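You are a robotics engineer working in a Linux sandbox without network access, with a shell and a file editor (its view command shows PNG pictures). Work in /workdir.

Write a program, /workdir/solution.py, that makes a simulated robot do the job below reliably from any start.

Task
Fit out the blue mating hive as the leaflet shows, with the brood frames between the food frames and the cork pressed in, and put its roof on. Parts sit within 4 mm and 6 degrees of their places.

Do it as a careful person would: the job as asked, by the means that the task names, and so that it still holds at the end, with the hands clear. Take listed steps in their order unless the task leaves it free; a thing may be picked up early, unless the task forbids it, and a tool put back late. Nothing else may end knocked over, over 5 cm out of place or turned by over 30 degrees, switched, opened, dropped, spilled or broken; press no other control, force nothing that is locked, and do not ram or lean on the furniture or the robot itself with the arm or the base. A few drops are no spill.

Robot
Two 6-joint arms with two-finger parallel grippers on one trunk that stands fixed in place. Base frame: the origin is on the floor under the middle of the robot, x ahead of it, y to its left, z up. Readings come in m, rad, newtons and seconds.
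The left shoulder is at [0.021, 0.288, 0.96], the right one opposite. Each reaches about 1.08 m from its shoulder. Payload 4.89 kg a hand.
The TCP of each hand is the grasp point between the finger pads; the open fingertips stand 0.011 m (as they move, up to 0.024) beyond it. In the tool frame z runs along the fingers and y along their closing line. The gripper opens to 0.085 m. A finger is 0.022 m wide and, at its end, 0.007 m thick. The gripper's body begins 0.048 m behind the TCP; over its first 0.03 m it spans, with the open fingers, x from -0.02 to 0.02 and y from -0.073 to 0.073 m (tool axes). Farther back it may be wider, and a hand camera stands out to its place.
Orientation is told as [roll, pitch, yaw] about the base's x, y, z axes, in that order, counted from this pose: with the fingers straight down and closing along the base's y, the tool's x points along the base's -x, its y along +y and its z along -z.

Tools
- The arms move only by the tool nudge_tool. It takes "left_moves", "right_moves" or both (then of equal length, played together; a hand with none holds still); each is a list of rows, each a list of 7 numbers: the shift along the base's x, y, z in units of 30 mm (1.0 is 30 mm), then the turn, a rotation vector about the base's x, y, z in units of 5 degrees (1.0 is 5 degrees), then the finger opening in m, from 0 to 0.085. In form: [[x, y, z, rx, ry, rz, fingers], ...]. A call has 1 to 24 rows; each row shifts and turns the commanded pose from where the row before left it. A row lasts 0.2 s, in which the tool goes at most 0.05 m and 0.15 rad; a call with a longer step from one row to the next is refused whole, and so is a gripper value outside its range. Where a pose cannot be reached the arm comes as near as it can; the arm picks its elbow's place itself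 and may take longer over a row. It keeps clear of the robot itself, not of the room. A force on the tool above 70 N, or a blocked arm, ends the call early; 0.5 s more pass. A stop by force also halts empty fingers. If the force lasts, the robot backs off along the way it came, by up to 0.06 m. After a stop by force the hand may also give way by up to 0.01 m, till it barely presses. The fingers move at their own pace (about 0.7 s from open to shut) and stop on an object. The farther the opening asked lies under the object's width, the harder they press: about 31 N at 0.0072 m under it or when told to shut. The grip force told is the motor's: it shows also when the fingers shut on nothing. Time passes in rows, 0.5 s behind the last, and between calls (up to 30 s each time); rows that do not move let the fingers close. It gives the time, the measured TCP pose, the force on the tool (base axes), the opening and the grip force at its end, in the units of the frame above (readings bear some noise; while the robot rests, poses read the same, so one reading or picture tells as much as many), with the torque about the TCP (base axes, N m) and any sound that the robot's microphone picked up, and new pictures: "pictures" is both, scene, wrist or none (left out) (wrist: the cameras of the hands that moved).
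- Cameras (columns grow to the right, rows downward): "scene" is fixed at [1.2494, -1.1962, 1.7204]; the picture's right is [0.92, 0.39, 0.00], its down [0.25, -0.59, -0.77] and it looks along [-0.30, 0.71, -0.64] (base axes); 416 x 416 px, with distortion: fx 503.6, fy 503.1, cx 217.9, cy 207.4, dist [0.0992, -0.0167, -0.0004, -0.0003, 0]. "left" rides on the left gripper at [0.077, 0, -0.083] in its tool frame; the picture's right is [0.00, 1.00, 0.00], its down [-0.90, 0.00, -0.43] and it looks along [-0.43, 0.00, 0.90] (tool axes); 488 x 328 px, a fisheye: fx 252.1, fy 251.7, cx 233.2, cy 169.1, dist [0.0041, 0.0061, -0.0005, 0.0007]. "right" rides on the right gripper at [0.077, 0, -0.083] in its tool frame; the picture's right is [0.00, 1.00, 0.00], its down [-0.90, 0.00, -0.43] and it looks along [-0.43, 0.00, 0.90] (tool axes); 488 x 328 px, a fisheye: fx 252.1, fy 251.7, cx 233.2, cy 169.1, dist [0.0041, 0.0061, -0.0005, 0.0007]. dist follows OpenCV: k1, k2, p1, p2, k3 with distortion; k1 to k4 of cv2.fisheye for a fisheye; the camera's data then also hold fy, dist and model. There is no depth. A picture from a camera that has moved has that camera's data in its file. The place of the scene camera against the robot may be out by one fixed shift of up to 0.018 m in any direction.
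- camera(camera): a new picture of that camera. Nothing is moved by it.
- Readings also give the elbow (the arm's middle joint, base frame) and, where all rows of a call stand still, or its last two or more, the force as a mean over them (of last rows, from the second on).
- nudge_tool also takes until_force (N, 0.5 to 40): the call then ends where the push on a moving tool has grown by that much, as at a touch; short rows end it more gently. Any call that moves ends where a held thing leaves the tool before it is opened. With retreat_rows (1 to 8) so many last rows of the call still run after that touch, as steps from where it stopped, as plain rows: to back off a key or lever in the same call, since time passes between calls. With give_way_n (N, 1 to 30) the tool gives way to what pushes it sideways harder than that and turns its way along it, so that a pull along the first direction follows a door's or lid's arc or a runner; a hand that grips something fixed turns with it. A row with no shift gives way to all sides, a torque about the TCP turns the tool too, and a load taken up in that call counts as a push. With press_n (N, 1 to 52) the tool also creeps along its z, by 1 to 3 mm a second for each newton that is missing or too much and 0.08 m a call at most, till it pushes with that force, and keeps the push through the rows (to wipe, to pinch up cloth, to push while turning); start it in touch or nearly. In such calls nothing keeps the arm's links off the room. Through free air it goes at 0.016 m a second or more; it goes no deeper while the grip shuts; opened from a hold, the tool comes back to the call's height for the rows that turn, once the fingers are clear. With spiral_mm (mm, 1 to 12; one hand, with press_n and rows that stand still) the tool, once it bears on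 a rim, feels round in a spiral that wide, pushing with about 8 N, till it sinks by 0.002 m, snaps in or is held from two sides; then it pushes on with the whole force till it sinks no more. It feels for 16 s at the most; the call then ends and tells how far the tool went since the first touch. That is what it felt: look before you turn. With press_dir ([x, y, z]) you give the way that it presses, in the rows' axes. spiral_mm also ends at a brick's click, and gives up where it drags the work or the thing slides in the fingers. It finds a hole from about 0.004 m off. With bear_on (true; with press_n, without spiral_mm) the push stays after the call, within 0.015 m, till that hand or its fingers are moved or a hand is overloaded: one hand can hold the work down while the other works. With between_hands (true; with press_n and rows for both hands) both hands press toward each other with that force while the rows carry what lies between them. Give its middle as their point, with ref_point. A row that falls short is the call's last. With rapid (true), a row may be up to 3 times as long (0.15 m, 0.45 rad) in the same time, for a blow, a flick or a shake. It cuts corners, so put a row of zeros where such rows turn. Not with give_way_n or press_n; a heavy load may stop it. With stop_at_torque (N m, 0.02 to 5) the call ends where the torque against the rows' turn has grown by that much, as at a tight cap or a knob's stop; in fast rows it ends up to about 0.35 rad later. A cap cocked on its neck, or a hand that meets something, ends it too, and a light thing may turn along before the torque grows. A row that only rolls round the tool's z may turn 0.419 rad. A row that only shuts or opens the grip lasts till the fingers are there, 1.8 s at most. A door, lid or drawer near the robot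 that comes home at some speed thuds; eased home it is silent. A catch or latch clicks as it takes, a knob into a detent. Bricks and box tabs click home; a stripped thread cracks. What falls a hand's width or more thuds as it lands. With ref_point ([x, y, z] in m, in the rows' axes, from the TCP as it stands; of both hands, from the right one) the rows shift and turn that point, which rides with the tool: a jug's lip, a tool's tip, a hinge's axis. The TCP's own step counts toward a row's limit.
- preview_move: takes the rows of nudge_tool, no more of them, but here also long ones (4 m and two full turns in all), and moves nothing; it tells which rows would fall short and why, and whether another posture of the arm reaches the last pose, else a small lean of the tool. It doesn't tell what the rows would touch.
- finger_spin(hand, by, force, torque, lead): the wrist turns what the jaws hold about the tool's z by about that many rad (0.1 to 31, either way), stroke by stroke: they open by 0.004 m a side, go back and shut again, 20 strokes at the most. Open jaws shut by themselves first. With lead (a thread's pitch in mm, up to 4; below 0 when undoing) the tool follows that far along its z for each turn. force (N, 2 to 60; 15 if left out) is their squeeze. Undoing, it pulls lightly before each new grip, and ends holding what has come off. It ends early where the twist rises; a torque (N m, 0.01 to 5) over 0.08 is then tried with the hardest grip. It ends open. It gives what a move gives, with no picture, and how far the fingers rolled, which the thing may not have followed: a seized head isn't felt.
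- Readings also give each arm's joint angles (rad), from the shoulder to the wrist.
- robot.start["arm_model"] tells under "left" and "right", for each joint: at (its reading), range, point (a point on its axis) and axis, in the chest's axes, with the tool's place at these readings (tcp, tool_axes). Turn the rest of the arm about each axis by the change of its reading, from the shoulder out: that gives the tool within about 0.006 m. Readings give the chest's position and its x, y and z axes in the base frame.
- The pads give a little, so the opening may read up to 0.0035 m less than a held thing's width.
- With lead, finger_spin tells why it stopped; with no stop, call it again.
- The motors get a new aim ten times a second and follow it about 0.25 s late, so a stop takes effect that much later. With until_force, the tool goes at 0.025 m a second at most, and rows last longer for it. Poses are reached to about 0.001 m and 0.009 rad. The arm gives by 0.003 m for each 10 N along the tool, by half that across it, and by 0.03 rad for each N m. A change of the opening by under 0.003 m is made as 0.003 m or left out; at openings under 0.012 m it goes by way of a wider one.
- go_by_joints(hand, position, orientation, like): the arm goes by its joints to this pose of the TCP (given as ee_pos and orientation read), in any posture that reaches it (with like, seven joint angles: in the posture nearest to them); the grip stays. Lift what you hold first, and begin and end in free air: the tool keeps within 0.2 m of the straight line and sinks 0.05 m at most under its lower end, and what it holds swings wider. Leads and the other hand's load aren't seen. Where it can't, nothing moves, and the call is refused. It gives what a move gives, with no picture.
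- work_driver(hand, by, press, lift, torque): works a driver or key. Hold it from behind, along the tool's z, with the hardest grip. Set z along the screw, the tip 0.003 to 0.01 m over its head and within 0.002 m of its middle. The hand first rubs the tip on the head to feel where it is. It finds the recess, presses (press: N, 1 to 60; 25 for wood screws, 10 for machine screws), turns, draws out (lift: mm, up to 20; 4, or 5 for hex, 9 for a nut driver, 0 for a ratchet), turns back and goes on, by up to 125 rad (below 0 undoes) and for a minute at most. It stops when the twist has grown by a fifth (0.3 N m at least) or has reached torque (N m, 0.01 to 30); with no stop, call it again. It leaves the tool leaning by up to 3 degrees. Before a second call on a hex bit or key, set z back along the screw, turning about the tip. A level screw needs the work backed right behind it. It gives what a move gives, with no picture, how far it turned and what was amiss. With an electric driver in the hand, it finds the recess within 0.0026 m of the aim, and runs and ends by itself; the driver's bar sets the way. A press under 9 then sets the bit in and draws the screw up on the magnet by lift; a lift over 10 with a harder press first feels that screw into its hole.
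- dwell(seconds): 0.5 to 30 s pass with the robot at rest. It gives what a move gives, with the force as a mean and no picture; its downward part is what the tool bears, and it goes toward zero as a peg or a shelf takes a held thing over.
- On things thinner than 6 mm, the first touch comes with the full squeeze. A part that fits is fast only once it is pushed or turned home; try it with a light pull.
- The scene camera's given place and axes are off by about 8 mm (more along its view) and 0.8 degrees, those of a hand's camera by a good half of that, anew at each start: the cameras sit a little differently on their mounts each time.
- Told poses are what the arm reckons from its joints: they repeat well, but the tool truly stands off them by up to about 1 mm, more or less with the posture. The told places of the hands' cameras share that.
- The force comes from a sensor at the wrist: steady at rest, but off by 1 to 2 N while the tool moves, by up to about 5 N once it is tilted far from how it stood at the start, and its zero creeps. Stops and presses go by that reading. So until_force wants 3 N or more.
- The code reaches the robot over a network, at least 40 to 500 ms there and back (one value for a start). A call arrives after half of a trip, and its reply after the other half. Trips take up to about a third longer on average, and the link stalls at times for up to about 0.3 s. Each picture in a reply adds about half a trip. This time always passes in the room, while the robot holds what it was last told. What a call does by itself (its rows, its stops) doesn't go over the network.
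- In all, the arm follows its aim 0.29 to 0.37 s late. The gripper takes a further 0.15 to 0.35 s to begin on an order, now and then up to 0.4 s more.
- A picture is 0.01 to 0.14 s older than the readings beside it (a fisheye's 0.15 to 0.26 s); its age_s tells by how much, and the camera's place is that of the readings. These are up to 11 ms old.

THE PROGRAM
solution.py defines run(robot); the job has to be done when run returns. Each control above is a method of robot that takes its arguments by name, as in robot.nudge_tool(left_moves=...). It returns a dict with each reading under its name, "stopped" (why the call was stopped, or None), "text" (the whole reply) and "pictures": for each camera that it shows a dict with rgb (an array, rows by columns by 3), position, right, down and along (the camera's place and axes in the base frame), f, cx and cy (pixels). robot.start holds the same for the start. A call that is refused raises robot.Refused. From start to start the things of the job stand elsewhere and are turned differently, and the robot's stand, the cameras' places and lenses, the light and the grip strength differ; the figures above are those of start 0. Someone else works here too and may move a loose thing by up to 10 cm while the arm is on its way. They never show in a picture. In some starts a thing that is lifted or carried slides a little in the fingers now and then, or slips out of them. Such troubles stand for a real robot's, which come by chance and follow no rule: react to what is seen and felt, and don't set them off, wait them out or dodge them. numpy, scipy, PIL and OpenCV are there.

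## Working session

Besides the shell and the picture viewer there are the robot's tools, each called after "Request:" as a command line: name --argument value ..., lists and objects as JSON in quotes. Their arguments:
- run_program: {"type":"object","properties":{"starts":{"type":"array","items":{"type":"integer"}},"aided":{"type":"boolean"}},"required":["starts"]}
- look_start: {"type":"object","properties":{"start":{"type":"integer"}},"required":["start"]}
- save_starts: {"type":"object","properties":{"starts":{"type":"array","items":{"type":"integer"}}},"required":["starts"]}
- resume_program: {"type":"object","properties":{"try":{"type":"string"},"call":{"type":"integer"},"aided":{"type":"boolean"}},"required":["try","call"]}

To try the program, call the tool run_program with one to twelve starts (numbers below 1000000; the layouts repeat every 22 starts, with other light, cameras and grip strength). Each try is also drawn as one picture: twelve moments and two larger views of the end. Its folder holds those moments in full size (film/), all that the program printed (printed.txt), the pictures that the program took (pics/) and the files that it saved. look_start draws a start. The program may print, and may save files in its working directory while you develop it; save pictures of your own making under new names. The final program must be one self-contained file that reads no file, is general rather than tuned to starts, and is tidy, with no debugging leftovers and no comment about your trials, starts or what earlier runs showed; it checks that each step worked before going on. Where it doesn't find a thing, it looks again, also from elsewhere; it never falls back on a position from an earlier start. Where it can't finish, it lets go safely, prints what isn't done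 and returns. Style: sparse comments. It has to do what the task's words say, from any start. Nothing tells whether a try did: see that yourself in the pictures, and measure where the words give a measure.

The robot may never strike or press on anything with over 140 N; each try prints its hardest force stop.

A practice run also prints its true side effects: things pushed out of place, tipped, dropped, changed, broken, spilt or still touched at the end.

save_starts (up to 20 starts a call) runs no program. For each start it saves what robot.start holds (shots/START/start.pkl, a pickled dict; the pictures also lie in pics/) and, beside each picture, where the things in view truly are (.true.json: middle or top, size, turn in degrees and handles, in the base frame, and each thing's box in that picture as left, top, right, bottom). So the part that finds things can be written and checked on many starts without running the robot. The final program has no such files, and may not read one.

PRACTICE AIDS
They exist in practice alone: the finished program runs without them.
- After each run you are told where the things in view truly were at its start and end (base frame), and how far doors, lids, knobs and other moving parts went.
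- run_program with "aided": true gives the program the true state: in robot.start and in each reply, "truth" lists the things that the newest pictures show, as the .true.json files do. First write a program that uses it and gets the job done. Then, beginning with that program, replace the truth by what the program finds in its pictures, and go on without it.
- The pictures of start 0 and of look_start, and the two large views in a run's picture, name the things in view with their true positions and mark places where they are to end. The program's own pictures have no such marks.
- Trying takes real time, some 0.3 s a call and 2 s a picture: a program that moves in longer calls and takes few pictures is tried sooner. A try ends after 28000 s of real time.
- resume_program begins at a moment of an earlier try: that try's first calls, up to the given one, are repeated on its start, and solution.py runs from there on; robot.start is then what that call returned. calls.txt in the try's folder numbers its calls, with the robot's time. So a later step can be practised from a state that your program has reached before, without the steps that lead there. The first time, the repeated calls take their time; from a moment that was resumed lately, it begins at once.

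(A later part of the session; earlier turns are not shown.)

```bash
cd /workdir; sed -n 266,296p dev/src/60_job.py; cat dev/src/10_head.py dev/src/20_models.py
```

```text
        for plan in self.grips(part, pose, self.LEANS):
            for seat in part.seats():
                entry = part.base.pose @ part.entry(seat)
                above = self.lifted(entry @ plan.grasp, apply(inv(plan.grasp), part.shape.corners))
                if (part.shape is SLIDE or self.arm.reaches(above)) and self.suits(part, plan, entry, plan.width + 0.004):
                    return plan._replace(seat=seat)
        return None

    # -------- taking and letting go

    def lower(self, distance, step=0.0015):
        """Gently down, till something stops the hand."""
        self.arm.slide(-UP * distance, step=step, until_force=4)

    def holding(self, plan):
        return abs(self.arm.gap - plan.width) < 0.004 and self.arm.gap > MM

    def take(self, part, plan, views):
        """Has a close look and grips. A part that is hard to see from close by is taken if it is found there twice."""
        before = part.pose
        self.travel(backed(before @ plan.grasp, 0.045), grip=plan.opening, look=True)
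        close = self.view()
        twice = self.doubted is not None and norm((self.doubted - before)[:3, 3]) < 0.003
        if not (self.refit(part, [close]) or twice) or norm((part.pose - before)[:2, 3]) > 0.008:
            self.doubted = before
            raise Trouble(f'the {part.name} is no longer where it was')
        self.refit(part, [*views, close])
        target = part.pose @ plan.grasp
        for _ in range(2):
            self.arm.move(backed(target, 0.03))
        self.arm.slide((target - self.arm.pose)[:3, 3], step=0.003, until_force=4)
"""Fits out the blue mating hive in the leaflet's order, with the right arm and its hand camera."""
import collections
import contextlib
import copy
import functools
import itertools
import operator

import cv2
import numpy as np
from scipy.spatial import ConvexHull
from scipy.spatial.transform import Rotation

MM = 0.001
DEG = np.pi / 180
TABLE = 0.745
UP = np.array([0.0, 0.0, 1.0])
first = operator.itemgetter(0)


# ---------------------------------------------------------------- poses (4 x 4 matrices)

def shift(x=0.0, y=0.0, z=0.0):
    T = np.eye(4)
    T[:3, 3] = x, y, z
    return T


def mm(x=0.0, y=0.0, z=0.0):
    return shift(x * MM, y * MM, z * MM)


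def turn(x=0.0, y=0.0, z=0.0):
    T = np.eye(4)
    T[:3, :3] = Rotation.from_rotvec([x, y, z]).as_matrix()
    return T


def inv(T):
    U = np.eye(4)
    U[:3, :3] = T[:3, :3].T
    U[:3, 3] = -T[:3, :3].T @ T[:3, 3]
    return U


def apply(T, points):
    return np.asarray(points) @ T[:3, :3].T + T[:3, 3]


def rotvec(T):
    return Rotation.from_matrix(T[:3, :3]).as_rotvec()


def yaw_of(T):
    return np.arctan2(T[1, 0] - T[0, 1], T[0, 0] + T[1, 1])


def tilt_of(T):
    return np.arccos(np.clip(T[2, 2], -1, 1))


def wrap(angle):
    return (angle + np.pi) % (2 * np.pi) - np.pi


def norm(v):
    return np.linalg.norm(v, axis=-1)


def unit(v):
    return v / np.maximum(norm(v), 1e-12)[..., None]


def upright(T, z=TABLE):
    return shift(*T[:2, 3], z) @ turn(z=yaw_of(T))


DOWN = turn(y=np.pi)


def hand(yaw=0.0, lean=0.0):
    """Fingers down, closing along y turned by yaw; a lean swings their tips away from the camera."""
    return turn(z=yaw) @ turn(y=-lean) @ DOWN


class Trouble(Exception):
    """A step did not go as meant, and may be tried again."""


class Hopeless(Exception):
    """Nothing is left to try."""


# ---------------------------------------------------------------- shapes (given in mm)

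def box(x0, x1, y0, y1, z0, z1, colour):
    outline = np.array([[x0, y0], [x1, y0], [x1, y1], [x0, y1]], float)
    return np.c_[outline, [z0] * 4] * MM, np.c_[outline, [z1] * 4] * MM, colour


def block(width, length, z0, z1, colour, x=0, y=0):
    return box(x - width / 2, x + width / 2, y - length / 2, y + length / 2, z0, z1, colour)


def cone(d0, d1, z0, z1, colour, x=0, y=0, sides=24):
    angle = np.arange(sides) * 2 * np.pi / sides
    ring = np.c_[np.cos(angle), np.sin(angle)] / (1 + np.cos(np.pi / sides))
    return (np.c_[ring * d0 + [x, y], [z0] * sides] * MM, np.c_[ring * d1 + [x, y], [z1] * sides] * MM, colour)


def spread(length, pitch):
    n = max(1, round(length / pitch))
    return (np.arange(n)[:, None] + 0.5) / n


class Shape:
    """Convex solids, with points on their edges and faces. Holes are (x, y, z, diameter) in a top face."""

    def __init__(self, solids, holes=(), pitch=3.0, round_=False):
        self.round = round_
        self.pitch = pitch = pitch * MM
        planes, edges, skin = [], [], []
        for low, high, colour in solids:
            low2, high2 = np.roll(low, -1, 0), np.roll(high, -1, 0)
            sides = unit(np.cross(low2 - low, high - low))
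            planes.append(np.r_[np.c_[sides, (sides * low).sum(1)], [[0, 0, -1, -low[0, 2]], [0, 0, 1, high[0, 2]]]])
            code = list(COLOURS).index(colour)
            faces = [(a, b, d, c, n) for a, b, c, d, n in zip(low, low2, high2, high, sides)]
            for ring, n in ((low, -UP), (high, UP)):
                middle = ring.mean(0)
                faces += ([(*ring[[0, 1, 3, 2]], n)] if len(ring) == 4 else
                          [(middle, middle, a, b, n) for a, b in zip(ring, np.roll(ring, -1, 0))])
            for a, b, c, d, n in faces:
                for t in spread(norm(c - a), 2 * pitch):
                    p, q = a + t * (c - a), b + t * (d - b)
                    skin += [[*point, *n, code] for point in p + spread(norm(q - p), 2 * pitch) * (q - p)]
            for i, n in enumerate(sides):
                for a, b, m in ((low[i], low2[i], -UP), (high[i], high2[i], UP), (low[i], high[i], sides[i - 1])):
                    edges += [[*p, *unit(b - a), *n, *m, code] for p in a + spread(norm(b - a), pitch) * (b - a)]
        most = max(map(len, planes))
        self.planes = np.array([np.resize(p, (most, 4)) for p in planes])
        self.corners = np.concatenate([np.r_[low, high] for low, high, _ in solids])
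        self.middle = (self.corners.min(0) + self.corners.max(0)) / 2

        edges, skin = np.array(edges), np.array(skin)
        n, m = edges[:, 6:9], edges[:, 9:12]
        buried = np.any([self.distance(edges[:, :3] + 0.2 * MM * unit(d)) < 0 for d in (n + m, n - m, m - n)], 0)
        edges, skin = edges[~buried], skin[self.distance(skin[:, :3] + 0.2 * MM * skin[:, 3:6]) > 0]
        for x, y, z, diameter in holes:
            middle = np.array([x, y, z]) * MM
            out = np.array([[np.cos(a), np.sin(a), 0] for a in np.arange(24) * np.pi / 12])
            edges = np.r_[edges, [[*(middle + r * diameter * MM / 2), *np.cross(UP, r), *-r, *UP, code] for r in out]]
            skin = skin[norm((skin[:, :3] - middle)[:, :2]) > diameter * MM / 2 + pitch]
        self.edges, self.skin = edges, skin

    def distance(self, points):
        """Distance from the solids, never overstated; below zero inside."""
        return (np.tensordot(points, self.planes[..., :3], (-1, -1)) - self.planes[..., 3]).max(-1).min(-1)

    def hides(self, eye, points):
        """Which points lie behind the solids as seen from the eye."""
        room = self.planes[..., 3] - self.planes[..., :3] @ eye
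        rate = np.tensordot(points - eye, self.planes[..., :3], (-1, -1))
        reach = room / np.where(rate == 0, 1e-12, rate)
        enter = np.where(rate < 0, reach, 0).max(-1)
        leave = np.where(rate >= 0, reach, 1).min(-1)
        return ((leave - enter) * norm(points - eye)[:, None] > 0.3 * MM).any(-1)

    def from_above(self, up):
        """Some of the face points and outline points that show from this direction."""
        rises = np.sort([self.edges[:, 6:9] @ up, self.edges[:, 9:12] @ up], 0)
        skin = self.skin[self.skin[:, 3:6] @ up > 0.4]
        edges = self.edges[(rises[1] > 0.1) & (rises[0] < 0.1) & (abs(self.edges[:, 3:6] @ up) < 0.8)]
        return [np.random.default_rng(0).permutation(marks[~self.hides(up * 10, marks[:, :3])])[:60] for marks in (skin, edges)]

    def resting(self, T, height):
        """The pose moved up or down till the shape's lowest corner is at this height."""
        return shift(z=height - apply(T, self.corners)[:, 2].min()) @ T


# Ranges of hue (degrees) and saturation, and how much the colour pales in glare.
COLOURS = {'blue': (198, 222, 0.22, 1, 0), 'green': (105, 150, 0.28, 1, 1), 'yellow': (34, 53, 0.52, 1, 0),
           'brown': (12, 22, 0.38, 0.8, 0), 'orange': (15, 26, 0.62, 1, 1), 'red': (-5, 9, 0.48, 1, 0),
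           'wood': (29, 38, 0.27, 0.5, 0.5), 'cork': (28, 37, 0.35, 0.6, 0.2), 'comb': (15, 70, 0, 1, 0),
           'grey': (0, 360, 0, 0.3, 0)}

BOARD, RIM, LEDGE, RAIL = 8, 128, 98, 94
RACK_SLOTS = (-102.5, -63.5, -24.5, 14.5, 49.5, 95.5)
BOTH = (-1, 1)


def frame_shape(colour):
    return Shape([block(20, 118, 0, 8, colour), block(11.6, 29.4, 8, 25, colour), block(13.5, 82, -68, 0, 'comb'),
                  block(16, 82, -74, -68, 'comb')] + [block(16, 6, -74, 0, 'comb', y=43.7 * s) for s in BOTH])


HIVE = Shape([block(10, 132, 0, RIM, 'blue', x=97 * s) for s in BOTH]
             + [block(184, 6, 0, RIM, 'blue', y=63 * s) for s in BOTH]
             + [block(184, 10, 0, LEDGE, 'blue', y=55 * s) for s in BOTH]
             + [block(184, 100, 0, 10, 'blue'), block(80, 26, 0, 8, 'blue', y=-79)]
             + [block(6, 5.5, 8, 42, 'grey', x=24 * s, y=-68.75) for s in BOTH]
             + [block(12, 3, 8, 42, 'grey', x=21 * s, y=-73) for s in BOTH]
             + [box(x0, x1, 55 * s - 5, 55 * s + 5, LEDGE, 105, 'grey') for s in BOTH for x0, x1 in
                ((-92, -80), (-58, -48.5), (-37, -32.5), (-9.7, -1.5), (21.2, 29.5), (52, 60.5), (82.6, 92))], pitch=4)
RACK = Shape([block(248, 250, 0, BOARD, 'grey'), block(30, 20, BOARD, 20, 'grey', x=-21.5, y=-85),
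              block(25, 25, BOARD, 28, 'grey', x=-88, y=-102)]
             + [block(248, 13, 85, 100, 'grey', y=y) for y in (-1.5, 110.5)]
             + [block(10, 10, BOARD, 85, 'grey', x=119 * s, y=y) for s in BOTH for y in (-1.5, 110.5)], pitch=6)
LOADED_RACK = Shape([block(248, 250, 0, BOARD, 'grey'), block(38, 92, 34, 102, 'green', x=RACK_SLOTS[-1], y=54.5)]
                    + [block(20, 118, RAIL, 102, colour, x=x, y=54.5)
                       for x, colour in zip(RACK_SLOTS, ('yellow', 'yellow', 'brown', 'brown'))], pitch=6)
SLIDE = Shape([block(40.2, 4, 0, 50, 'orange'), block(28, 4, 50, 66, 'orange')], pitch=1.5)
FEEDER = Shape([block(3, 92, -60, 8, 'green', x=17.5 * s) for s in BOTH]
               + [block(32, 3, -60, 8, 'green', y=44.5 * s) for s in BOTH]
               + [block(20, 13, 0, 8, 'green', y=52.5 * s) for s in BOTH] + [block(32, 86, -60, -57, 'green')])
LID = Shape([block(38, 92, 0, 3, 'green'), block(12, 26, 3, 18, 'green'), block(30, 84, -5, 0, 'green')], pitch=2)
EXCLUDER = Shape([block(8.4, 118, 0, 8, 'grey'), block(8.4, 30, 8, 25, 'grey'), block(4.4, 95, -80, 0, 'grey')])
BROOD = frame_shape('brown')
FOOD = frame_shape('yellow')
COVER = Shape([block(204, 132, 0, 7, 'wood'), block(182, 118, -4, 0, 'wood'), block(43.5, 13.4, 7, 21, 'wood')],
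              holes=[(-60, 0, 7, 22), (56.2, 32, 7, 12)], pitch=4)
HOLDER = Shape([cone(19.5, 19.5, 0, 11, 'red'), cone(11, 11, -15, 0, 'red'), cone(6.6, 11, -21, -15, 'red')],
               pitch=1.5, round_=True)
CORK = Shape([cone(29.8, 29.8, 0, 11, 'cork'), cone(22, 22, -8, 0, 'cork')], pitch=1.5, round_=True)
ROOF = Shape([block(223, 151, 0, 38, 'grey'), block(58, 14, 38, 58, 'wood')], pitch=4)
BULKY = (COVER, ROOF)
```

```bash
cd /workdir; cat dev/src/30_vision.py
```

```text
# ---------------------------------------------------------------- seeing

def fingertip(gap):
    """How far the fingertips stand beyond the TCP."""
    return np.sqrt(0.05715 ** 2 - (gap / 2 - 0.005) ** 2) - 0.0325


@functools.cache
def gripper(gap_mm, camera=False):
    """The hand in the tool frame."""
    half, tip = gap_mm / 2, fingertip(gap_mm * MM) / MM
    solids = [block(40, 80, -95, -48, 'grey'), block(76, 80, -200, -95, 'grey')]
    solids += [box(60, 100, -22, 22, -115, -78, 'grey')] * camera
    for s in BOTH:
        solids += [block(22, 7, tip - 7, tip, 'grey', y=s * (half + 3.5)),
                   block(22, 13, tip - 37, tip - 7, 'grey', y=s * (half + 6.5)),
                   block(28, 34, tip - 62, tip - 37, 'grey', y=s * (half + 14)),
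                   block(38, half + 30, -90, tip - 62, 'grey', y=s * (half / 2 + 28))]
    return Shape(solids, pitch=4)


class Thing:
    """A shape at a pose. It moves along with what it rides on. Its level is its height if it is known to sit flat."""

    def __init__(self, name, shape, pose=None, level=None):
        self.name, self.shape, self.local, self.level, self.carrier = name, shape, pose, level, None

    @property
    def pose(self):
        return self.carrier.pose @ self.local if self.carrier else self.local

    @pose.setter
    def pose(self, T):
        self.local = inv(self.carrier.pose) @ T if self.carrier else T

    @property
    def corners(self):
        return apply(self.pose, self.shape.corners)

    @property
    def middle(self):
        return apply(self.pose, self.shape.middle)

    def ride(self, carrier):
        pose, self.carrier = self.pose, carrier
        self.pose = pose

    def at(self, pose):
        return Thing(self.name, self.shape, pose)

    def hides(self, eye, points):
        local = inv(self.pose)
        return self.shape.hides(apply(local, eye), apply(local, points))

    def clearance(self, other):
        """The gap between the two, exact enough when it is small."""
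        a, b = self.corners, other.corners
        apart = np.maximum(a.min(0) - b.max(0), b.min(0) - a.max(0)).max()
        if apart > 0.02:
            return apart
        T = inv(other.pose) @ self.pose
        return min(other.shape.distance(apply(T, self.shape.edges[:, :3])).min(),
                   self.shape.distance(apply(inv(T), other.shape.edges[:, :3])).min())


class View:
    """A picture. The mount, which may be shared and changed, corrects the camera's told place."""

    def __init__(self, picture, mount=None, hands=()):
        self.rgb = np.asarray(picture['rgb'], np.float32)
        self.lens = picture
        self.told = shift(*picture['position'])
        self.told[:3, :3] = Rotation.from_matrix(np.transpose([picture[k] for k in ('right', 'down', 'along')])).as_matrix()
        self.mount = np.eye(4) if mount is None else mount
        self.hands = list(hands)
        hue, saturation, value = cv2.split(cv2.cvtColor(cv2.GaussianBlur(self.rgb, (0, 0), 0.6), cv2.COLOR_RGB2HSV))
        glare = np.clip((value - 195) / 45, 0, 1)
        likeness = []
        for h0, h1, s0, s1, pales in COLOURS.values():
            h1, s0 = h1 + 22 * pales * glare, s0 * (1 - 0.55 * pales * glare)
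            off_hue = np.maximum(abs((hue - (h0 + h1) / 2 + 180) % 360 - 180) - (h1 - h0) / 2, 0)
            off_saturation = np.maximum(np.maximum(s0 - saturation, saturation - s1), 0)
            likeness.append(np.exp(-(off_hue / (3 + 0.12 * (h1 - h0))) ** 2 - (off_saturation / 0.08) ** 2))
        dark = np.clip((80 - value) / 70, 0, 0.6)
        self.likeness = np.maximum(likeness, dark).astype(np.float32)

    @property
    def pose(self):
        return self.told @ self.mount

    def moved(self, T):
        """The same camera and hand after a motion, to foresee what it will show."""
        view = copy.copy(self)
        view.told, view.hands = T @ self.told, [thing.at(T @ thing.pose) for thing in self.hands]
        return view

    def project(self, points):
        x, y, z = np.moveaxis(apply(inv(self.pose), points), -1, 0)
        k = self.lens['dist']
        if self.lens['model'] == 'fisheye':
            r = np.hypot(x, y) + 1e-12
            t = np.arctan2(r, z)
            s = t * np.polyval([*k[::-1], 1], t * t) / r
            u, v = x * s, y * s
        else:
            x, y = x / z, y / z
            r2 = np.minimum(x * x + y * y, 1)
            s = np.polyval([k[4], k[1], k[0], 1], r2)
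            u = x * s + 2 * k[2] * x * y + k[3] * (r2 + 2 * x * x)
            v = y * s + 2 * k[3] * x * y + k[2] * (r2 + 2 * y * y)
        return np.stack([self.lens['f'] * u + self.lens['cx'], self.lens['fy'] * v + self.lens['cy']], -1).astype(np.float32)

    def shows(self, points, owner=None, others=()):
        """Which points of the owner are in sight. What they merely touch does not hide them."""
        uv = self.project(points)
        seen = ((uv > 3) & (uv < np.array(self.rgb.shape[1::-1]) - 4)).all(-1)
        seen &= norm(uv - [self.lens['cx'], self.lens['cy']]) < 1.02 * self.lens['f']
        eye = self.pose[:3, 3]
        rays = unit(points - eye)
        for thing in [*self.hands, *others, *[owner] * bool(owner)]:
            corners = thing.corners
            middle = corners.mean(0)
            near = seen & (norm(np.cross(middle - eye, rays)) < norm(corners - middle).max())
            seen[near] = ~thing.hides(eye, (points - rays * 0.003 * (thing in others))[near])
        return seen

    def like(self, uv, codes, rise=1.0):
        """How well the pixels match the colours with these codes. A face that does not look up may be tinged."""
        col, row = (np.clip(np.rint(uv[..., i]).astype(int), 0, self.rgb.shape[1 - i] - 1) for i in (0, 1))
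        return np.maximum(self.likeness[codes.astype(int), row, col], 0.35 * (1 - np.clip(rise, 0, 1)))


Trace = collections.namedtuple('Trace', 'place strength share points pull outline')


def sample(image, uv):
    return cv2.remap(image, uv, None, cv2.INTER_LINEAR, borderMode=cv2.BORDER_REPLICATE)


def trace(view, thing, others, reach):
    """For each visible edge point: the steps in the picture across it, and its pixels per metre across it."""
    E, R, eye = thing.shape.edges, thing.pose[:3, :3], view.pose[:3, 3]
    points = apply(thing.pose, E[:, :3])
    along, n, m = (E[:, i:i + 3] @ R.T for i in (3, 6, 9))
    ray = unit(points - eye)
    front = np.stack([(n * ray).sum(1), (m * ray).sum(1)]) < 0
    outline = front[0] != front[1]
    keep = (outline | front[0] & ((n * m).sum(1) < 0.7)) & (norm(np.cross(along, ray)) > 0.25)
    keep[keep] = view.shows(points[keep], thing, others)
    if not keep.any():
        return None
    points, outline, codes = points[keep], outline[keep, None], E[keep, 12, None]
    across = unit(np.cross(along, ray))[keep]
    across *= np.where((across * (n + m)[keep]).sum(1) < 0, -1, 1)[:, None]
    pixel = norm(points - eye)[:, None] / view.lens['f']
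    offsets = np.arange(-reach - 2, reach + 2.1, 0.5)
    line = points[:, None] + (across * pixel)[:, None] * offsets[:, None]
    aside = (unit(np.cross(ray[keep], across)) * pixel)[:, None]
    uv = view.project(line)
    colour = (sample(view.rgb, uv) + sample(view.rgb, view.project(line + aside))
              + sample(view.rgb, view.project(line - aside))) / 3
    slope = norm(colour[:, 2:] - colour[:, :-2]) / (colour[:, 1:-1].mean(-1) + 60)
    before, here, after = slope[:, 2:-4], slope[:, 3:-3], slope[:, 4:-2]
    inner = view.like(uv[:, :-8], codes, np.where(front[0], n[:, 2], m[:, 2])[keep, None])
    outer = view.like(uv[:, 8:], codes)
    match = np.where(outline, (0.2 + 0.8 * inner) * (1 - 0.4 * outer), 0.1 + 0.3 * (inner + outer))
    strength = ((here >= before) & (here > after)) * here ** 2 / (here ** 2 + 0.08 ** 2) * match
    place = offsets[4:-4] + 0.25 * np.clip((after - before) / np.maximum(2 * here - before - after, 1e-6), -1, 1)
    share = np.minimum(thing.shape.pitch * norm(np.cross(along, ray))[keep, None] / pixel / 4, 1)
    return Trace(place, strength, share, points, across / pixel, outline[:, 0])


def leverage(traced, frame):
    """How small shifts and turns in the frame's axes move the traced edges."""
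    return np.c_[traced.pull @ frame[:3, :3], np.cross(traced.points - frame[:3, 3], traced.pull) @ frame[:3, :3]]


def nudge(delta):
    return shift(*delta[:3]) @ turn(*delta[3:])


def departure(T):
    return np.r_[T[:3, 3], rotvec(T)]


def fit(thing, views, others, slack, reaches=(6, 4, 3, 2), pivot=None, calibrate=False):
    """Lays the thing's edges on those in the pictures; slack is its doubt in mm and degrees, in the base's or the pivot's axes."""
    found = thing.at(thing.pose)
    if pivot is None:
        pivot = inv(thing.pose) @ shift(*thing.pose[:3, 3])
    doubt = np.r_[slack, [4, 4, 8, 0.5, 0.5, 0.5] if calibrate else [1e-3] * 6] * np.tile(np.repeat([MM, DEG], 3), 2)
    for reach in reaches:
        rows = [(t.place, t.strength, t.share, np.c_[leverage(t, found.pose @ pivot), -leverage(t, view.pose)])
                for view in views if (t := trace(view, found, others, reach))]
        if not rows:
            break
        place, strength, share, slopes = map(np.concatenate, zip(*rows))
        gone = np.r_[departure(inv(thing.pose @ pivot) @ found.pose @ pivot), departure(views[0].mount) * calibrate]
        delta = np.zeros(12)
        for width in np.geomspace(reach / 2, max(0.6, reach / 6), 8):
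            weight = strength * np.exp(-0.5 * ((place - (slopes @ delta)[:, None]) / width) ** 2)
            weight *= share / (weight.sum(1, keepdims=True) + 0.3) / (2 * width) ** 2
            delta = np.linalg.solve(slopes.T * weight.sum(1) @ slopes + np.diag(doubt ** -2),
                                    slopes.T @ (weight * place).sum(1) - gone / doubt ** 2)
        found.pose = found.pose @ pivot @ nudge(delta[:6]) @ inv(pivot)
        if calibrate:
            views[0].mount[:] = views[0].mount @ nudge(delta[6:])
    return found


def agreement(thing, views, others=()):
    """How well the pictures bear out the thing's outline and colour, from 0 to 1."""
    edge, face, facing = [], [], 0
    for view in views:
        if t := trace(view, thing, others, 2):
            edge += list((t.strength * np.exp(-0.5 * (t.place / 1.2) ** 2)).max(1)[t.outline])
        skin = thing.shape.skin
        points, normals = apply(thing.pose, skin[:, :3]), skin[:, 3:6] @ thing.pose[:3, :3].T
        seen = (normals * unit(view.pose[:3, 3] - points)).sum(1) > 0.2
        facing += seen.sum()
        seen[seen] = view.shows(points[seen], thing, others)
        face += list(view.like(view.project(points[seen]), skin[seen, 6], normals[seen, 2]))
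    return np.mean(edge) * np.mean(face) * min(1, 8 * len(face) / facing) if edge and face else 0.0


def search(shape, rests, views, others, centre, radius, count=4):
    """Likely poses near the centre for a shape that lies as in one of the rests, from its look from above."""
    rests = [shift(*-apply(rest, shape.middle)[:2]) @ rest for rest in rests]
    extent = max(norm(apply(rest, shape.corners)[:, :2]).max() for rest in rests)
    cell = np.clip(extent / 15, 2 * MM, 6 * MM)
    n, pad = int(radius / cell), int(extent / cell) + 2
    axis = np.arange(-n - pad, n + pad + 1) * cell
    ground = np.stack(np.meshgrid(axis + centre[0], axis + centre[1], indexing='ij'), -1)

    @functools.cache
    def layer(level):
        points = np.dstack([ground, np.full(ground.shape[:2], level * cell)])
        coarse = points[::4, ::4]
        seen = [cv2.resize(view.shows(coarse.reshape(-1, 3), None, others).reshape(coarse.shape[:2]).astype(np.float32),
                           points.shape[:2]) > 0.99 for view in views]
        return [view.project(points) for view in views], np.array(seen)

    def blend(maps, seen):
        return (((np.array(maps) * seen).sum(0) + 0.02) / (seen.sum(0) + 0.1)).astype(np.float32)

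    @functools.cache
    def colour_map(level, code):
        places, seen = layer(level)
        return blend([view.like(uv, np.array(code)) for view, uv in zip(views, places)], seen)

    @functools.cache
    def step_map(level, eighth):
        places, seen = layer(level)
        d = 1.3 * np.array([-np.sin(eighth * np.pi / 8), np.cos(eighth * np.pi / 8)])
        maps = []
        for view, uv in zip(views, places):
            flat = cv2.GaussianBlur(sample(view.rgb, uv), (0, 0), 0.6)
            a, b = (cv2.warpAffine(flat, np.array([[1, 0, s * d[1]], [0, 1, s * d[0]]]), flat.shape[:2]) for s in BOTH)
            step = norm(a - b) / (flat.mean(-1) + 60)
            maps.append(step ** 2 / (step ** 2 + 0.25 ** 2))
        return blend(maps, seen)

    def gather(source, points, kinds):
        total = 0
        for (i, j), z, kind in zip(np.rint(points[:, :2] / cell).astype(int) + pad, points[:, 2], kinds):
            total = total + source(round(z / cell), kind)[i:i + 2 * n + 1, j:j + 2 * n + 1]
        return total / len(points)

    found = []
    for rest in rests:
        up = rest[2, :3]
        skin, edges = shape.from_above(up)
        turns = 1 if shape.round and abs(up[2]) > 0.99 else 72
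        poses = [turn(z=2 * np.pi * k / turns) @ rest for k in range(turns)]
        scores = []
        for T in poses:
            along = edges[:, 3:6] @ T[:3, :3].T
            eighths = np.rint(np.arctan2(along[:, 1], along[:, 0]) * 8 / np.pi).astype(int) % 8
            scores.append(gather(colour_map, apply(T, skin[:, :3]), skin[:, 6]) * gather(step_map, apply(T, edges[:, :3]), eighths))
        scores = np.array(scores)
        for _ in range(count):
            k, i, j = np.unravel_index(scores.argmax(), scores.shape)
            found.append((scores[k, i, j], shift(*ground[i + pad, j + pad]) @ poses[k]))
            scores[np.arange(k - 4, k + 5) % turns, max(i - 4, 0):i + 5, max(j - 4, 0):j + 5] = 0
    return [pose for _, pose in sorted(found, key=first, reverse=True)]


def best_fit(thing, poses, views, others, slack, **options):
    """The agreement and the pose of the best fit that begins at one of these poses and is not on a twin of the thing."""
    twins = [other.middle for other in others if other.shape is thing.shape]
    fits = [fit(thing.at(pose), views, others, slack, **options) for pose in poses]
    return max(((agreement(found, views, others), found.pose) for found in fits
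                if all(norm(found.middle - twin) > 0.012 for twin in twins)), key=first, default=(0, None))
```

```bash
cd /workdir; cat dev/src/40_arm.py dev/src/50_parts.py; cat dev/sum.py dev/plans.py dev/lg.sh dev/show.py dev/ev.py dev/z.py
```

```text
# ---------------------------------------------------------------- the arm

class Arm:
    ROLL_LIMIT = 170 * DEG
    SPARE = 0.005

    def __init__(self, robot, side):
        self.robot, self.side = robot, side
        model = robot.start['arm_model'][side]
        point, axis = np.array(model['point']), np.array(model['axis'])
        tcp, tool_z = np.array(model['tcp']), np.array(model['tool_axes'][2])
        self.base = point[0] + robot.start['chest position']
        self.offset = (point[5] - point[0]) @ axis[1]
        self.upper = norm(np.cross(point[3] - point[1], axis[1]))
        self.fore = norm(np.cross(point[4] - point[3], axis[1]))
        self.wrist = abs((point[6] - point[5]) @ axis[5])
        self.tool = (tcp - point[5]) @ tool_z
        self.grip = 0.085
        self.read(robot.start)

    def read(self, reply):
        self.reply = reply
        self.pose = shift(*reply[self.side + '_ee_pos'])
        self.pose[:3, :3] = Rotation.from_euler('xyz', reply[self.side + '_orientation']).as_matrix() @ DOWN[:3, :3]
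        self.gap = reply[self.side + '_finger_gap']
        self.force = np.array(reply.get(self.side + '_mean force', reply[self.side + '_force']))
        self.stopped = reply['stopped']

    def wrist_joints(self, T):
        """The middles of the wrist's housings at a tool pose, from the hand inward, and the arm's bearing."""
        last = T[:3, 3] - self.tool * T[:3, 2]
        w = last - self.base
        bearing = np.arctan2(w[1], w[0]) - np.arcsin(np.clip(self.offset / norm(w[:2]), -1, 1))
        side = np.array([-np.sin(bearing), np.cos(bearing), 0])
        middle = last - self.wrist * unit(np.cross(T[:3, 2], side))
        return np.array([last, middle, middle - self.offset * side]), bearing

    def posture(self, T):
        """Spare reach, the wrist's roll and the arm's bearing at a tool pose."""
        (last, middle, inner), bearing = self.wrist_joints(T)
        roll = np.arctan2(np.cross(middle - last, T[:3, 0]) @ T[:3, 2], (middle - last) @ T[:3, 0])
        return self.upper + self.fore - norm(inner - self.base), roll, bearing

    def reaches(self, *poses, spare=SPARE):
        for T in poses:
            left, roll, _ = self.posture(T)
            cramped = T[0, 3] < 0.25 or norm((self.wrist_joints(T)[0][2] - self.base)[:2]) < 0.2
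            if left <= spare or abs(roll) > self.ROLL_LIMIT or cramped:
                return False
        return True

    def outward(self, point):
        return unit((point - self.base) * [1, 1, 0])

    def drawn_in(self, T):
        """The pose moved toward the shoulder as far as it takes to reach it."""
        inward = -self.outward(T[:3, 3])
        while (spare := self.posture(T)[0]) < self.SPARE:
            T = shift(*inward * (self.SPARE - spare + MM)) @ T
        return T

    def heading(self, T):
        """A pose as position, yaw counted within the wrist's range, and swing."""
        _, roll, bearing = self.posture(T)
        yaw = bearing - roll + wrap(yaw_of(T @ DOWN) - bearing + roll)
        return np.r_[T[:3, 3], yaw, rotvec(turn(z=-yaw) @ T @ DOWN)[:2]]

    def line(self, A, B, step=0.04):
        a, b = self.heading(A), self.heading(B)
        n = max(1, int(np.ceil(max(norm(b[:3] - a[:3]) / step, norm(b[3:] - a[3:]) / 0.13))))
        states = [a + (b - a) * k / n for k in range(1, n + 1)]
        return [shift(*s[:3]) @ turn(z=s[3]) @ turn(s[4], s[5]) @ DOWN for s in states]

    def send(self, steps, hold=0, look=False, **options):
        """Plays (shift, rotation vector) steps; stops at the first call that is cut short."""
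        rows = [[*map(float, d / 0.03), *map(float, w / (5 * DEG)), float(self.grip)] for d, w in steps]
        rows += [[0.0] * 6 + [float(self.grip)]] * max(hold, 2 * look)
        for i in range(0, len(rows), 24):
            if look and i + 24 >= len(rows):
                options['pictures'] = 'wrist'
            self.read(self.robot.nudge_tool(**{self.side + '_moves': rows[i:i + 24]}, **options))
            if 'left the tool' in (self.stopped or ''):
                raise Trouble('it slipped out of the fingers')
            if self.stopped:
                break

    def move(self, *poses, grip=None, step=0.04, **options):
        if grip is not None:
            self.grip = grip
        path = [self.pose]
        for T in poses:
            path += self.line(path[-1], T, step)
        self.send([(B[:3, 3] - A[:3, 3], rotvec(B @ inv(A))) for A, B in zip(path, path[1:])], **options)

    def slide(self, d, step=0.02, **options):
        """A straight shift of the commanded pose."""
        n = max(1, int(np.ceil(norm(d) / step)))
        self.send([(np.asarray(d) / n, np.zeros(3))] * n, **options)

    def fingers(self, grip, **options):
        self.grip = grip
        self.send([], hold=4, **options)


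# ---------------------------------------------------------------- the parts

# point: where to grip (mm); yaw: the closing line's turn from the part's y (degrees); width: the part's width there;
# depth: how far the fingertips go beyond the point; cost: how much less it is liked, counted in degrees of lean.
Hold = collections.namedtuple('Hold', 'point yaw width depth cost', defaults=[0])
Plan = collections.namedtuple('Plan', 'grasp width opening seat', defaults=[None])


class Part(Thing):
    """A part with its seat on a base.

    mouth: the height (mm) for the last look before it goes in. leeway: how high (mm) it may stop and still be in.
    turns: the ways round that it fits. rests: how it can lie on a table. sway: how far (degrees) it may stand askew.
    bevel: how much farther (mm) from the camera its rounded edges make it look in the hand.
    """

    def __init__(self, name, shape, base, seat, holds, mouth, leeway=3, turns=(0, 180), rests=(np.eye(4),), sway=1, bevel=0):
        super().__init__(name, shape)
        self.base, self.seat, self.holds, self.rests, self.sway = base, seat, holds, rests, sway
        self.mouth, self.leeway, self.bevel = mouth * MM, leeway * MM, bevel * MM
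        self.turns = range(0, 360, 15) if shape.round else turns
        self.home = None

    def seats(self):
        return [self.seat @ turn(z=angle * DEG) for angle in self.turns]

    def entry(self, seat):
        """Where the part is let go. The slide goes part way into its guides, leaning off the wall."""
        return seat @ mm(0, 1, 24) @ turn(x=4 * DEG) if self.shape is SLIDE else seat

    def nearest_seat(self):
        """The way to sit that is most like its present pose, in the base frame."""
        pose = inv(self.base.pose) @ self.pose
        seats = [self.seat @ turn(z=yaw_of(pose))] if self.shape.round else self.seats()
        return self.base.pose @ min(seats, key=lambda seat: norm(rotvec(inv(seat) @ pose)))

    def miss(self):
        """How far its worst corner is from where it belongs."""
        return norm(self.corners - apply(self.nearest_seat(), self.shape.corners)).max()


def leaflet(hive):
    """The parts in the leaflet's order. The hive's entrance is at its -y side."""
    def either_way(point, yaw, *rest):
        return [Hold(point, yaw, *rest), Hold(point, yaw + 180, *rest)]

    def all_round(point, *rest):
        return [Hold(point, yaw, *rest) for yaw in range(0, 360, 15)]

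    def frame(name, shape, x, thickness=12):
        holds = either_way((0, 0, 17), 0, 30, 7) + either_way((0, 0, 17), 90, thickness, 6, 80)
        return Part(name, shape, hive, mm(x, 0, LEDGE), holds, mouth=37, rests=[turn(y=s * np.pi / 2) for s in BOTH], bevel=0.6)

    slide_holds = [Hold((0, -7, 59), 90, 28, 6), Hold((0, -7, 59), 270, 28, 6, 40), *either_way((0, -7, 52), 90, 28, 0, 60)]
    feeder_holds = either_way((17.5, 0, 1), 90, 3, 8) + either_way((-17.5, 0, 1), 90, 3, 8)
    feeder_holds += [hold for s in BOTH for hold in either_way((0, 51 * s, 3), 0, 16, 4, 100)]
    feeder = Part('feeder', FEEDER, hive, mm(-69.6, 0, LEDGE), feeder_holds, mouth=37)
    cover = Part('inner cover', COVER, hive, mm(0, 0, RIM), either_way((0, 0, 14), 0, 14, 5) + either_way((0, 0, 14), 90, 44, 5, 8),
                 mouth=12, leeway=2, turns=(0,), sway=2, bevel=0.6)
    return [
        Part('entrance slide', SLIDE, hive, mm(0, -68.6, 10), slide_holds, mouth=14, leeway=5, turns=(0,), rests=[turn(x=-np.pi / 2)]),
        feeder,
        Part('feeder lid', LID, feeder, mm(0, 0, 8), either_way((0, 0, 11), 0, 26, 6) + either_way((0, 0, 11), 90, 12, 6, 30),
             mouth=14, sway=8),
        frame('queen excluder', EXCLUDER, -42.8, thickness=8),
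        frame('first brood frame', BROOD, 10.2),
        frame('second brood frame', BROOD, 41.2),
        frame('first food frame', FOOD, -20.8),
        frame('second food frame', FOOD, 72.1),
        cover,
        Part('queen cell holder', HOLDER, cover, mm(56.2, 32, 7), all_round((0, 0, 6), 20, 4), mouth=28, leeway=5,
             rests=[turn(y=74 * DEG)], bevel=0.6),
        Part('cork', CORK, cover, mm(-60, 0, 7), all_round((0, 0, 6), 30, 4), mouth=15, leeway=5.5, rests=[np.eye(4), turn(y=63 * DEG)]),
        Part('roof', ROOF, cover, mm(0, 0, -10), either_way((0, 0, 48), 0, 14, 7) + either_way((0, 0, 48), 90, 58, 7, 8),
             mouth=30, sway=2),
    ]
import sys,glob,re
for d in sorted(glob.glob('/workdir/runs/'+sys.argv[1]+'*')):
    out=[];txt=open(d+'/log.txt').read()
    for l in txt.split('\n'):
        c=l.split(']')[0][1:]
        if m:=re.search(r'fetched (.*) True',l):out.append('|'+''.join(w[:2] for w in m[1].split()[-3:]))
        elif m:=re.search(r'lower stopped (\w+) part-seat \[(.*?)\]',l):out.append('%.0f'%float(m[2].split()[2]))
        elif 'NOT SEATED' in l:out.append(f'NS@{c}')
        elif m:=re.search(r'install TROUBLE (.*)',l):out.append(f'<<{m[1]}@{c}>>')
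        elif 'dragged' in l:out.append('drag')
        elif 'plan NONE' in l:out.append('noplan')
        elif '^locate' in l and int(c)>7:out.append(f'loc@{c}')
        elif m:=re.search(r'pressed cork (.*)',l):out.append('p%.1f'%(float(m[1])*1000))
        elif 'out of reach' in l:out.append(f'OOR@{c}')
        elif 'sound' in l:out.append(f'snd@{c}')
        elif re.match(r'\w*Error',l):out.append(l[:80])
    print(d.split('/')[-1],' '.join(out),'DONE' if 'SEATED roof' in txt and 'Traceback' not in txt else 'FAILED')
exec(open('/workdir/dev/show.py').read())
TRUE={v:k for k,v in SH.items()}
class Fake:
    def __init__(s,n):s.start=pickle.load(open(f'/workdir/shots/{n}/start.pkl','rb'))
def job_of(n):
    job=Job(Fake(n));T=things_of(n)
    job.hive.pose=upright(T['hive body'].pose);job.rack.pose=upright(T['frame rack'].pose)
    for p in job.parts:
        k=TRUE[p.shape];k=k if k in T else k+'2'
        p.pose=T.pop(k).pose
    job.table=ConvexHull(np.concatenate([t.corners[:,:2] for t in job.others()])).equations
    return job
if __name__=='__main__':
  for n in map(int,sys.argv[2:] or range(22)):
    job=job_of(n);out=[]
    for p in job.parts:
        if sys.argv[1]=='all' or any(k in p.name for k in sys.argv[1].split(',')):
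            pl=job.plan(p,p.pose);r=norm((p.pose[:3,3]-job.arm.base)[:2])
            out.append(f"{p.name.split()[-1][:4]}:"+(f"NONE(r{r:.2f})" if pl is None else f"w{pl.width*1000:.0f}/l{tilt_of(pl.grasp@DOWN)/DEG:.0f}"+(f"(r{r:.2f})" if p.shape in(COVER,ROOF) else '')))
        p.pose=p.base.pose@p.seat
    print(n,*out,flush=True)
#!/bin/bash
# usage: lg.sh run from to [grep]
awk -F'[][]' -v a=$2 -v b=$3 '($2+0)>=a && ($2+0)<=b' /workdir/runs/$1/log.txt | grep -E "${4:-.}" | sed 's/ at \[[^]]*\]//; s/  */ /g; s/frame //' | cut -c1-170
import sys,glob,json,importlib;sys.path.insert(0,'/workdir/dev');sys.path.insert(0,'/workdir')
import numpy as np,cv2
exec(open('/workdir/dev/src/10_head.py').read())
for f in sorted(glob.glob('/workdir/dev/src/[2-8]*.py')):exec(compile(open(f).read(),f,'exec'))
from cam import load
from truth import truth
def tile(ims,cols,out='/workdir/view/m.png'):
    H=max(i.shape[0] for i in ims);W=max(i.shape[1] for i in ims)
    rows=-(-len(ims)//cols);o=np.zeros((rows*H,cols*W,3),np.uint8)
    for k,i in enumerate(ims):o[k//cols*H:k//cols*H+i.shape[0],k%cols*W:k%cols*W+i.shape[1]]=i
    cv2.imwrite(out,o)
SH={'hive body':HIVE,'frame feeder':FEEDER,'queen excluder':EXCLUDER,'food frame':FOOD,'brood frame':BROOD,'feeder lid':LID,'entrance slide':SLIDE,'inner cover':COVER,'queen cell holder':HOLDER,'hive roof':ROOF,'vent cork':CORK,'frame rack':RACK}
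def tpose(t):
    s=SH[t['name']];c=(s.corners.max(0)+s.corners.min(0))/2
    if t['name']=='frame rack':c[:2]=0
    return shift(*t['centre'])@turn(z=t['yaw']*DEG)@shift(*-c)
CAM=np.eye(4);CAM[:3,:3]=np.array([[0,1,0],[-0.9025,0,-0.4307],[-0.4307,0,0.9025]]).T;CAM[:3,3]=0.077,0,-0.083
def view_of(path,mount=None,gap=85):
    p=load(path);v=View(p,mount)
    if 'scene' not in path:v.hands=[Thing('hand',gripper(gap),v.told@inv(CAM))]
    return v
def rundir(s):return sorted(glob.glob(f'/workdir/runs/01[01]_start{s}'))[0]
def survey(s,mount):return [view_of(f[:-4],mount) for f in sorted(glob.glob(rundir(s)+'/pics/*_right.png'))[1:]]
def things_of(s):
    out={}
    for t in sorted(truth(s%22),key=lambda t:t['centre'][0]):
        if t['name'] in SH:
            n=t['name']+('2' if t['name'] in out else '')
            out[n]=Thing(n,SH[t['name']],tpose(t));out[n].truth=t
    return out
def draw(view,things,others=(),z=3,pad=15,crop=True,dots=True):
    im=cv2.resize(view.rgb[:,:,::-1].astype(np.uint8),None,fx=z,fy=z,interpolation=cv2.INTER_CUBIC);U=[]
    for t in things:
        E=t.shape.edges;P=apply(t.pose,E[:,:3]);R=t.pose[:3,:3];ray=P-view.pose[:3,3]
        n,m=E[:,6:9]@R.T,E[:,9:12]@R.T;a,b=(n*ray).sum(1)<0,(m*ray).sum(1)<0
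        k=(a!=b)|a&((n*m).sum(1)<.7)
        h=view.hands
        if t in h:view.hands=[]
        k[k]=view.shows(P[k],t,[o for o in others if o.name!=t.name]);view.hands=h
        uv=(view.project(P[k])+.5)*z-.5;U.append(uv)
        for (u,v),o in zip(uv,(a!=b)[k]):
            if dots:im[int(round(v)):int(round(v))+2,int(round(u)):int(round(u))+2]=(255,0,255) if o else (0,255,255)
    U=np.concatenate(U)
    if crop and len(U):
        a=np.maximum(U.min(0)-pad*z,0).astype(int);b=(U.max(0)+pad*z).astype(int);im=im[a[1]:b[1],a[0]:b[0]]
    return im
def err(a,b):
    d=departure(inv(b)@a);return np.r_[d[:3]/MM,d[3:]/DEG]
np.set_printoptions(precision=2,suppress=True,linewidth=200)
import pickle
NAMES={p.name:p.shape for p in leaflet(None)};NAMES.update(hive=HIVE,rack=RACK)
class Run:
    def __init__(s,pat):
        s.dir=sorted(glob.glob(f'/workdir/runs/*{pat}'))[-1];s.dumps=pickle.load(open(s.dir+'/dumps.pkl','rb'))
        s.pics=[(f[:-5],json.load(open(f))) for f in sorted(glob.glob(s.dir+'/pics/*_right.json'))]
    def get(s,call,tag=''):
        return [d for d in s.dumps if d['call']==call and tag in d['tag']][-1]
    def view(s,d):
        c=d['tool']@CAM
        if 'npic' in d:f=s.pics[d['npic']][0]
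        else:f=min(s.pics,key=lambda p:norm(np.array(p[1]['position'])-c[:3,3])+norm(np.array(p[1]['right'])-c[:3,0]))[0]
        return view_of(f,d['mount'].copy(),round(d['gap']*1000))
    def things(s,d):return {n:Thing(n,NAMES[n],p) for n,p in d['poses'].items()}
def pic(run,call,names,z=3,pad=12,crop=True,dots=True):
    d=run.get(call);T=run.things(d);v=run.view(d)
    ts=[t for n,t in T.items() if any(k in n for k in names)]
    try:im=draw(v,ts,list(T.values()),z=z,pad=pad,crop=crop,dots=dots)
    except Exception:im=draw(v,ts,[],z=1,crop=False,dots=False)
    im=im.copy();cv2.putText(im,str(call),(3,14),0,.5,(0,255,0),1);return im
exec(open('/workdir/dev/show.py').read())
np.set_printoptions(precision=1,suppress=True,linewidth=200,formatter={'float':lambda x:'%5.1f'%x})
TRUE={v:k for k,v in SH.items()}
def centre(t):return apply(t.pose,(t.shape.corners.max(0)+t.shape.corners.min(0))/2)
def terr(t,d):
    x=min(d['truth'][TRUE[t.shape]],key=lambda x:norm(np.array(x['centre'])-centre(t)))
    return centre(t)-x['centre'],x
def cases(pats,test):
    for pat in pats:
        for dr in sorted(glob.glob(f'/workdir/runs/{pat}')):
            if not glob.glob(dr+'/dumps.pkl'):continue
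            r=Run(dr.split('/')[-1]);seen=set()
            for d in r.dumps:
                if test(d) and (d['npic'],d['tag']) not in seen:
                    seen.add((d['npic'],d['tag']));yield dr.split('/')[-1],r,d
exec(open('/workdir/dev/show.py').read())
# z.py run:call:names:x0,x1,y0,y1:zoom ...
ims=[]
for a in sys.argv[2:]:
    pat,call,names,bx,z=a.split(':');z=int(z);x0,x1,y0,y1=map(int,bx.split(','))
    r=Run(pat);d=r.get(int(call));T=r.things(d);v=r.view(d)
    ts=[t for n,t in T.items() if any(k in n for k in names.split(','))]+[v.hands[0]]*('hand' in names)
    v.rgb=255*(v.rgb/255)**.7
    im=draw(v,ts,list(T.values()),z=z,crop=False)[y0*z:y1*z,x0*z:x1*z].copy();cv2.putText(im,call,(3,14),0,.5,(0,255,0),1);ims.append(im)
tile(ims,int(sys.argv[1]))
```

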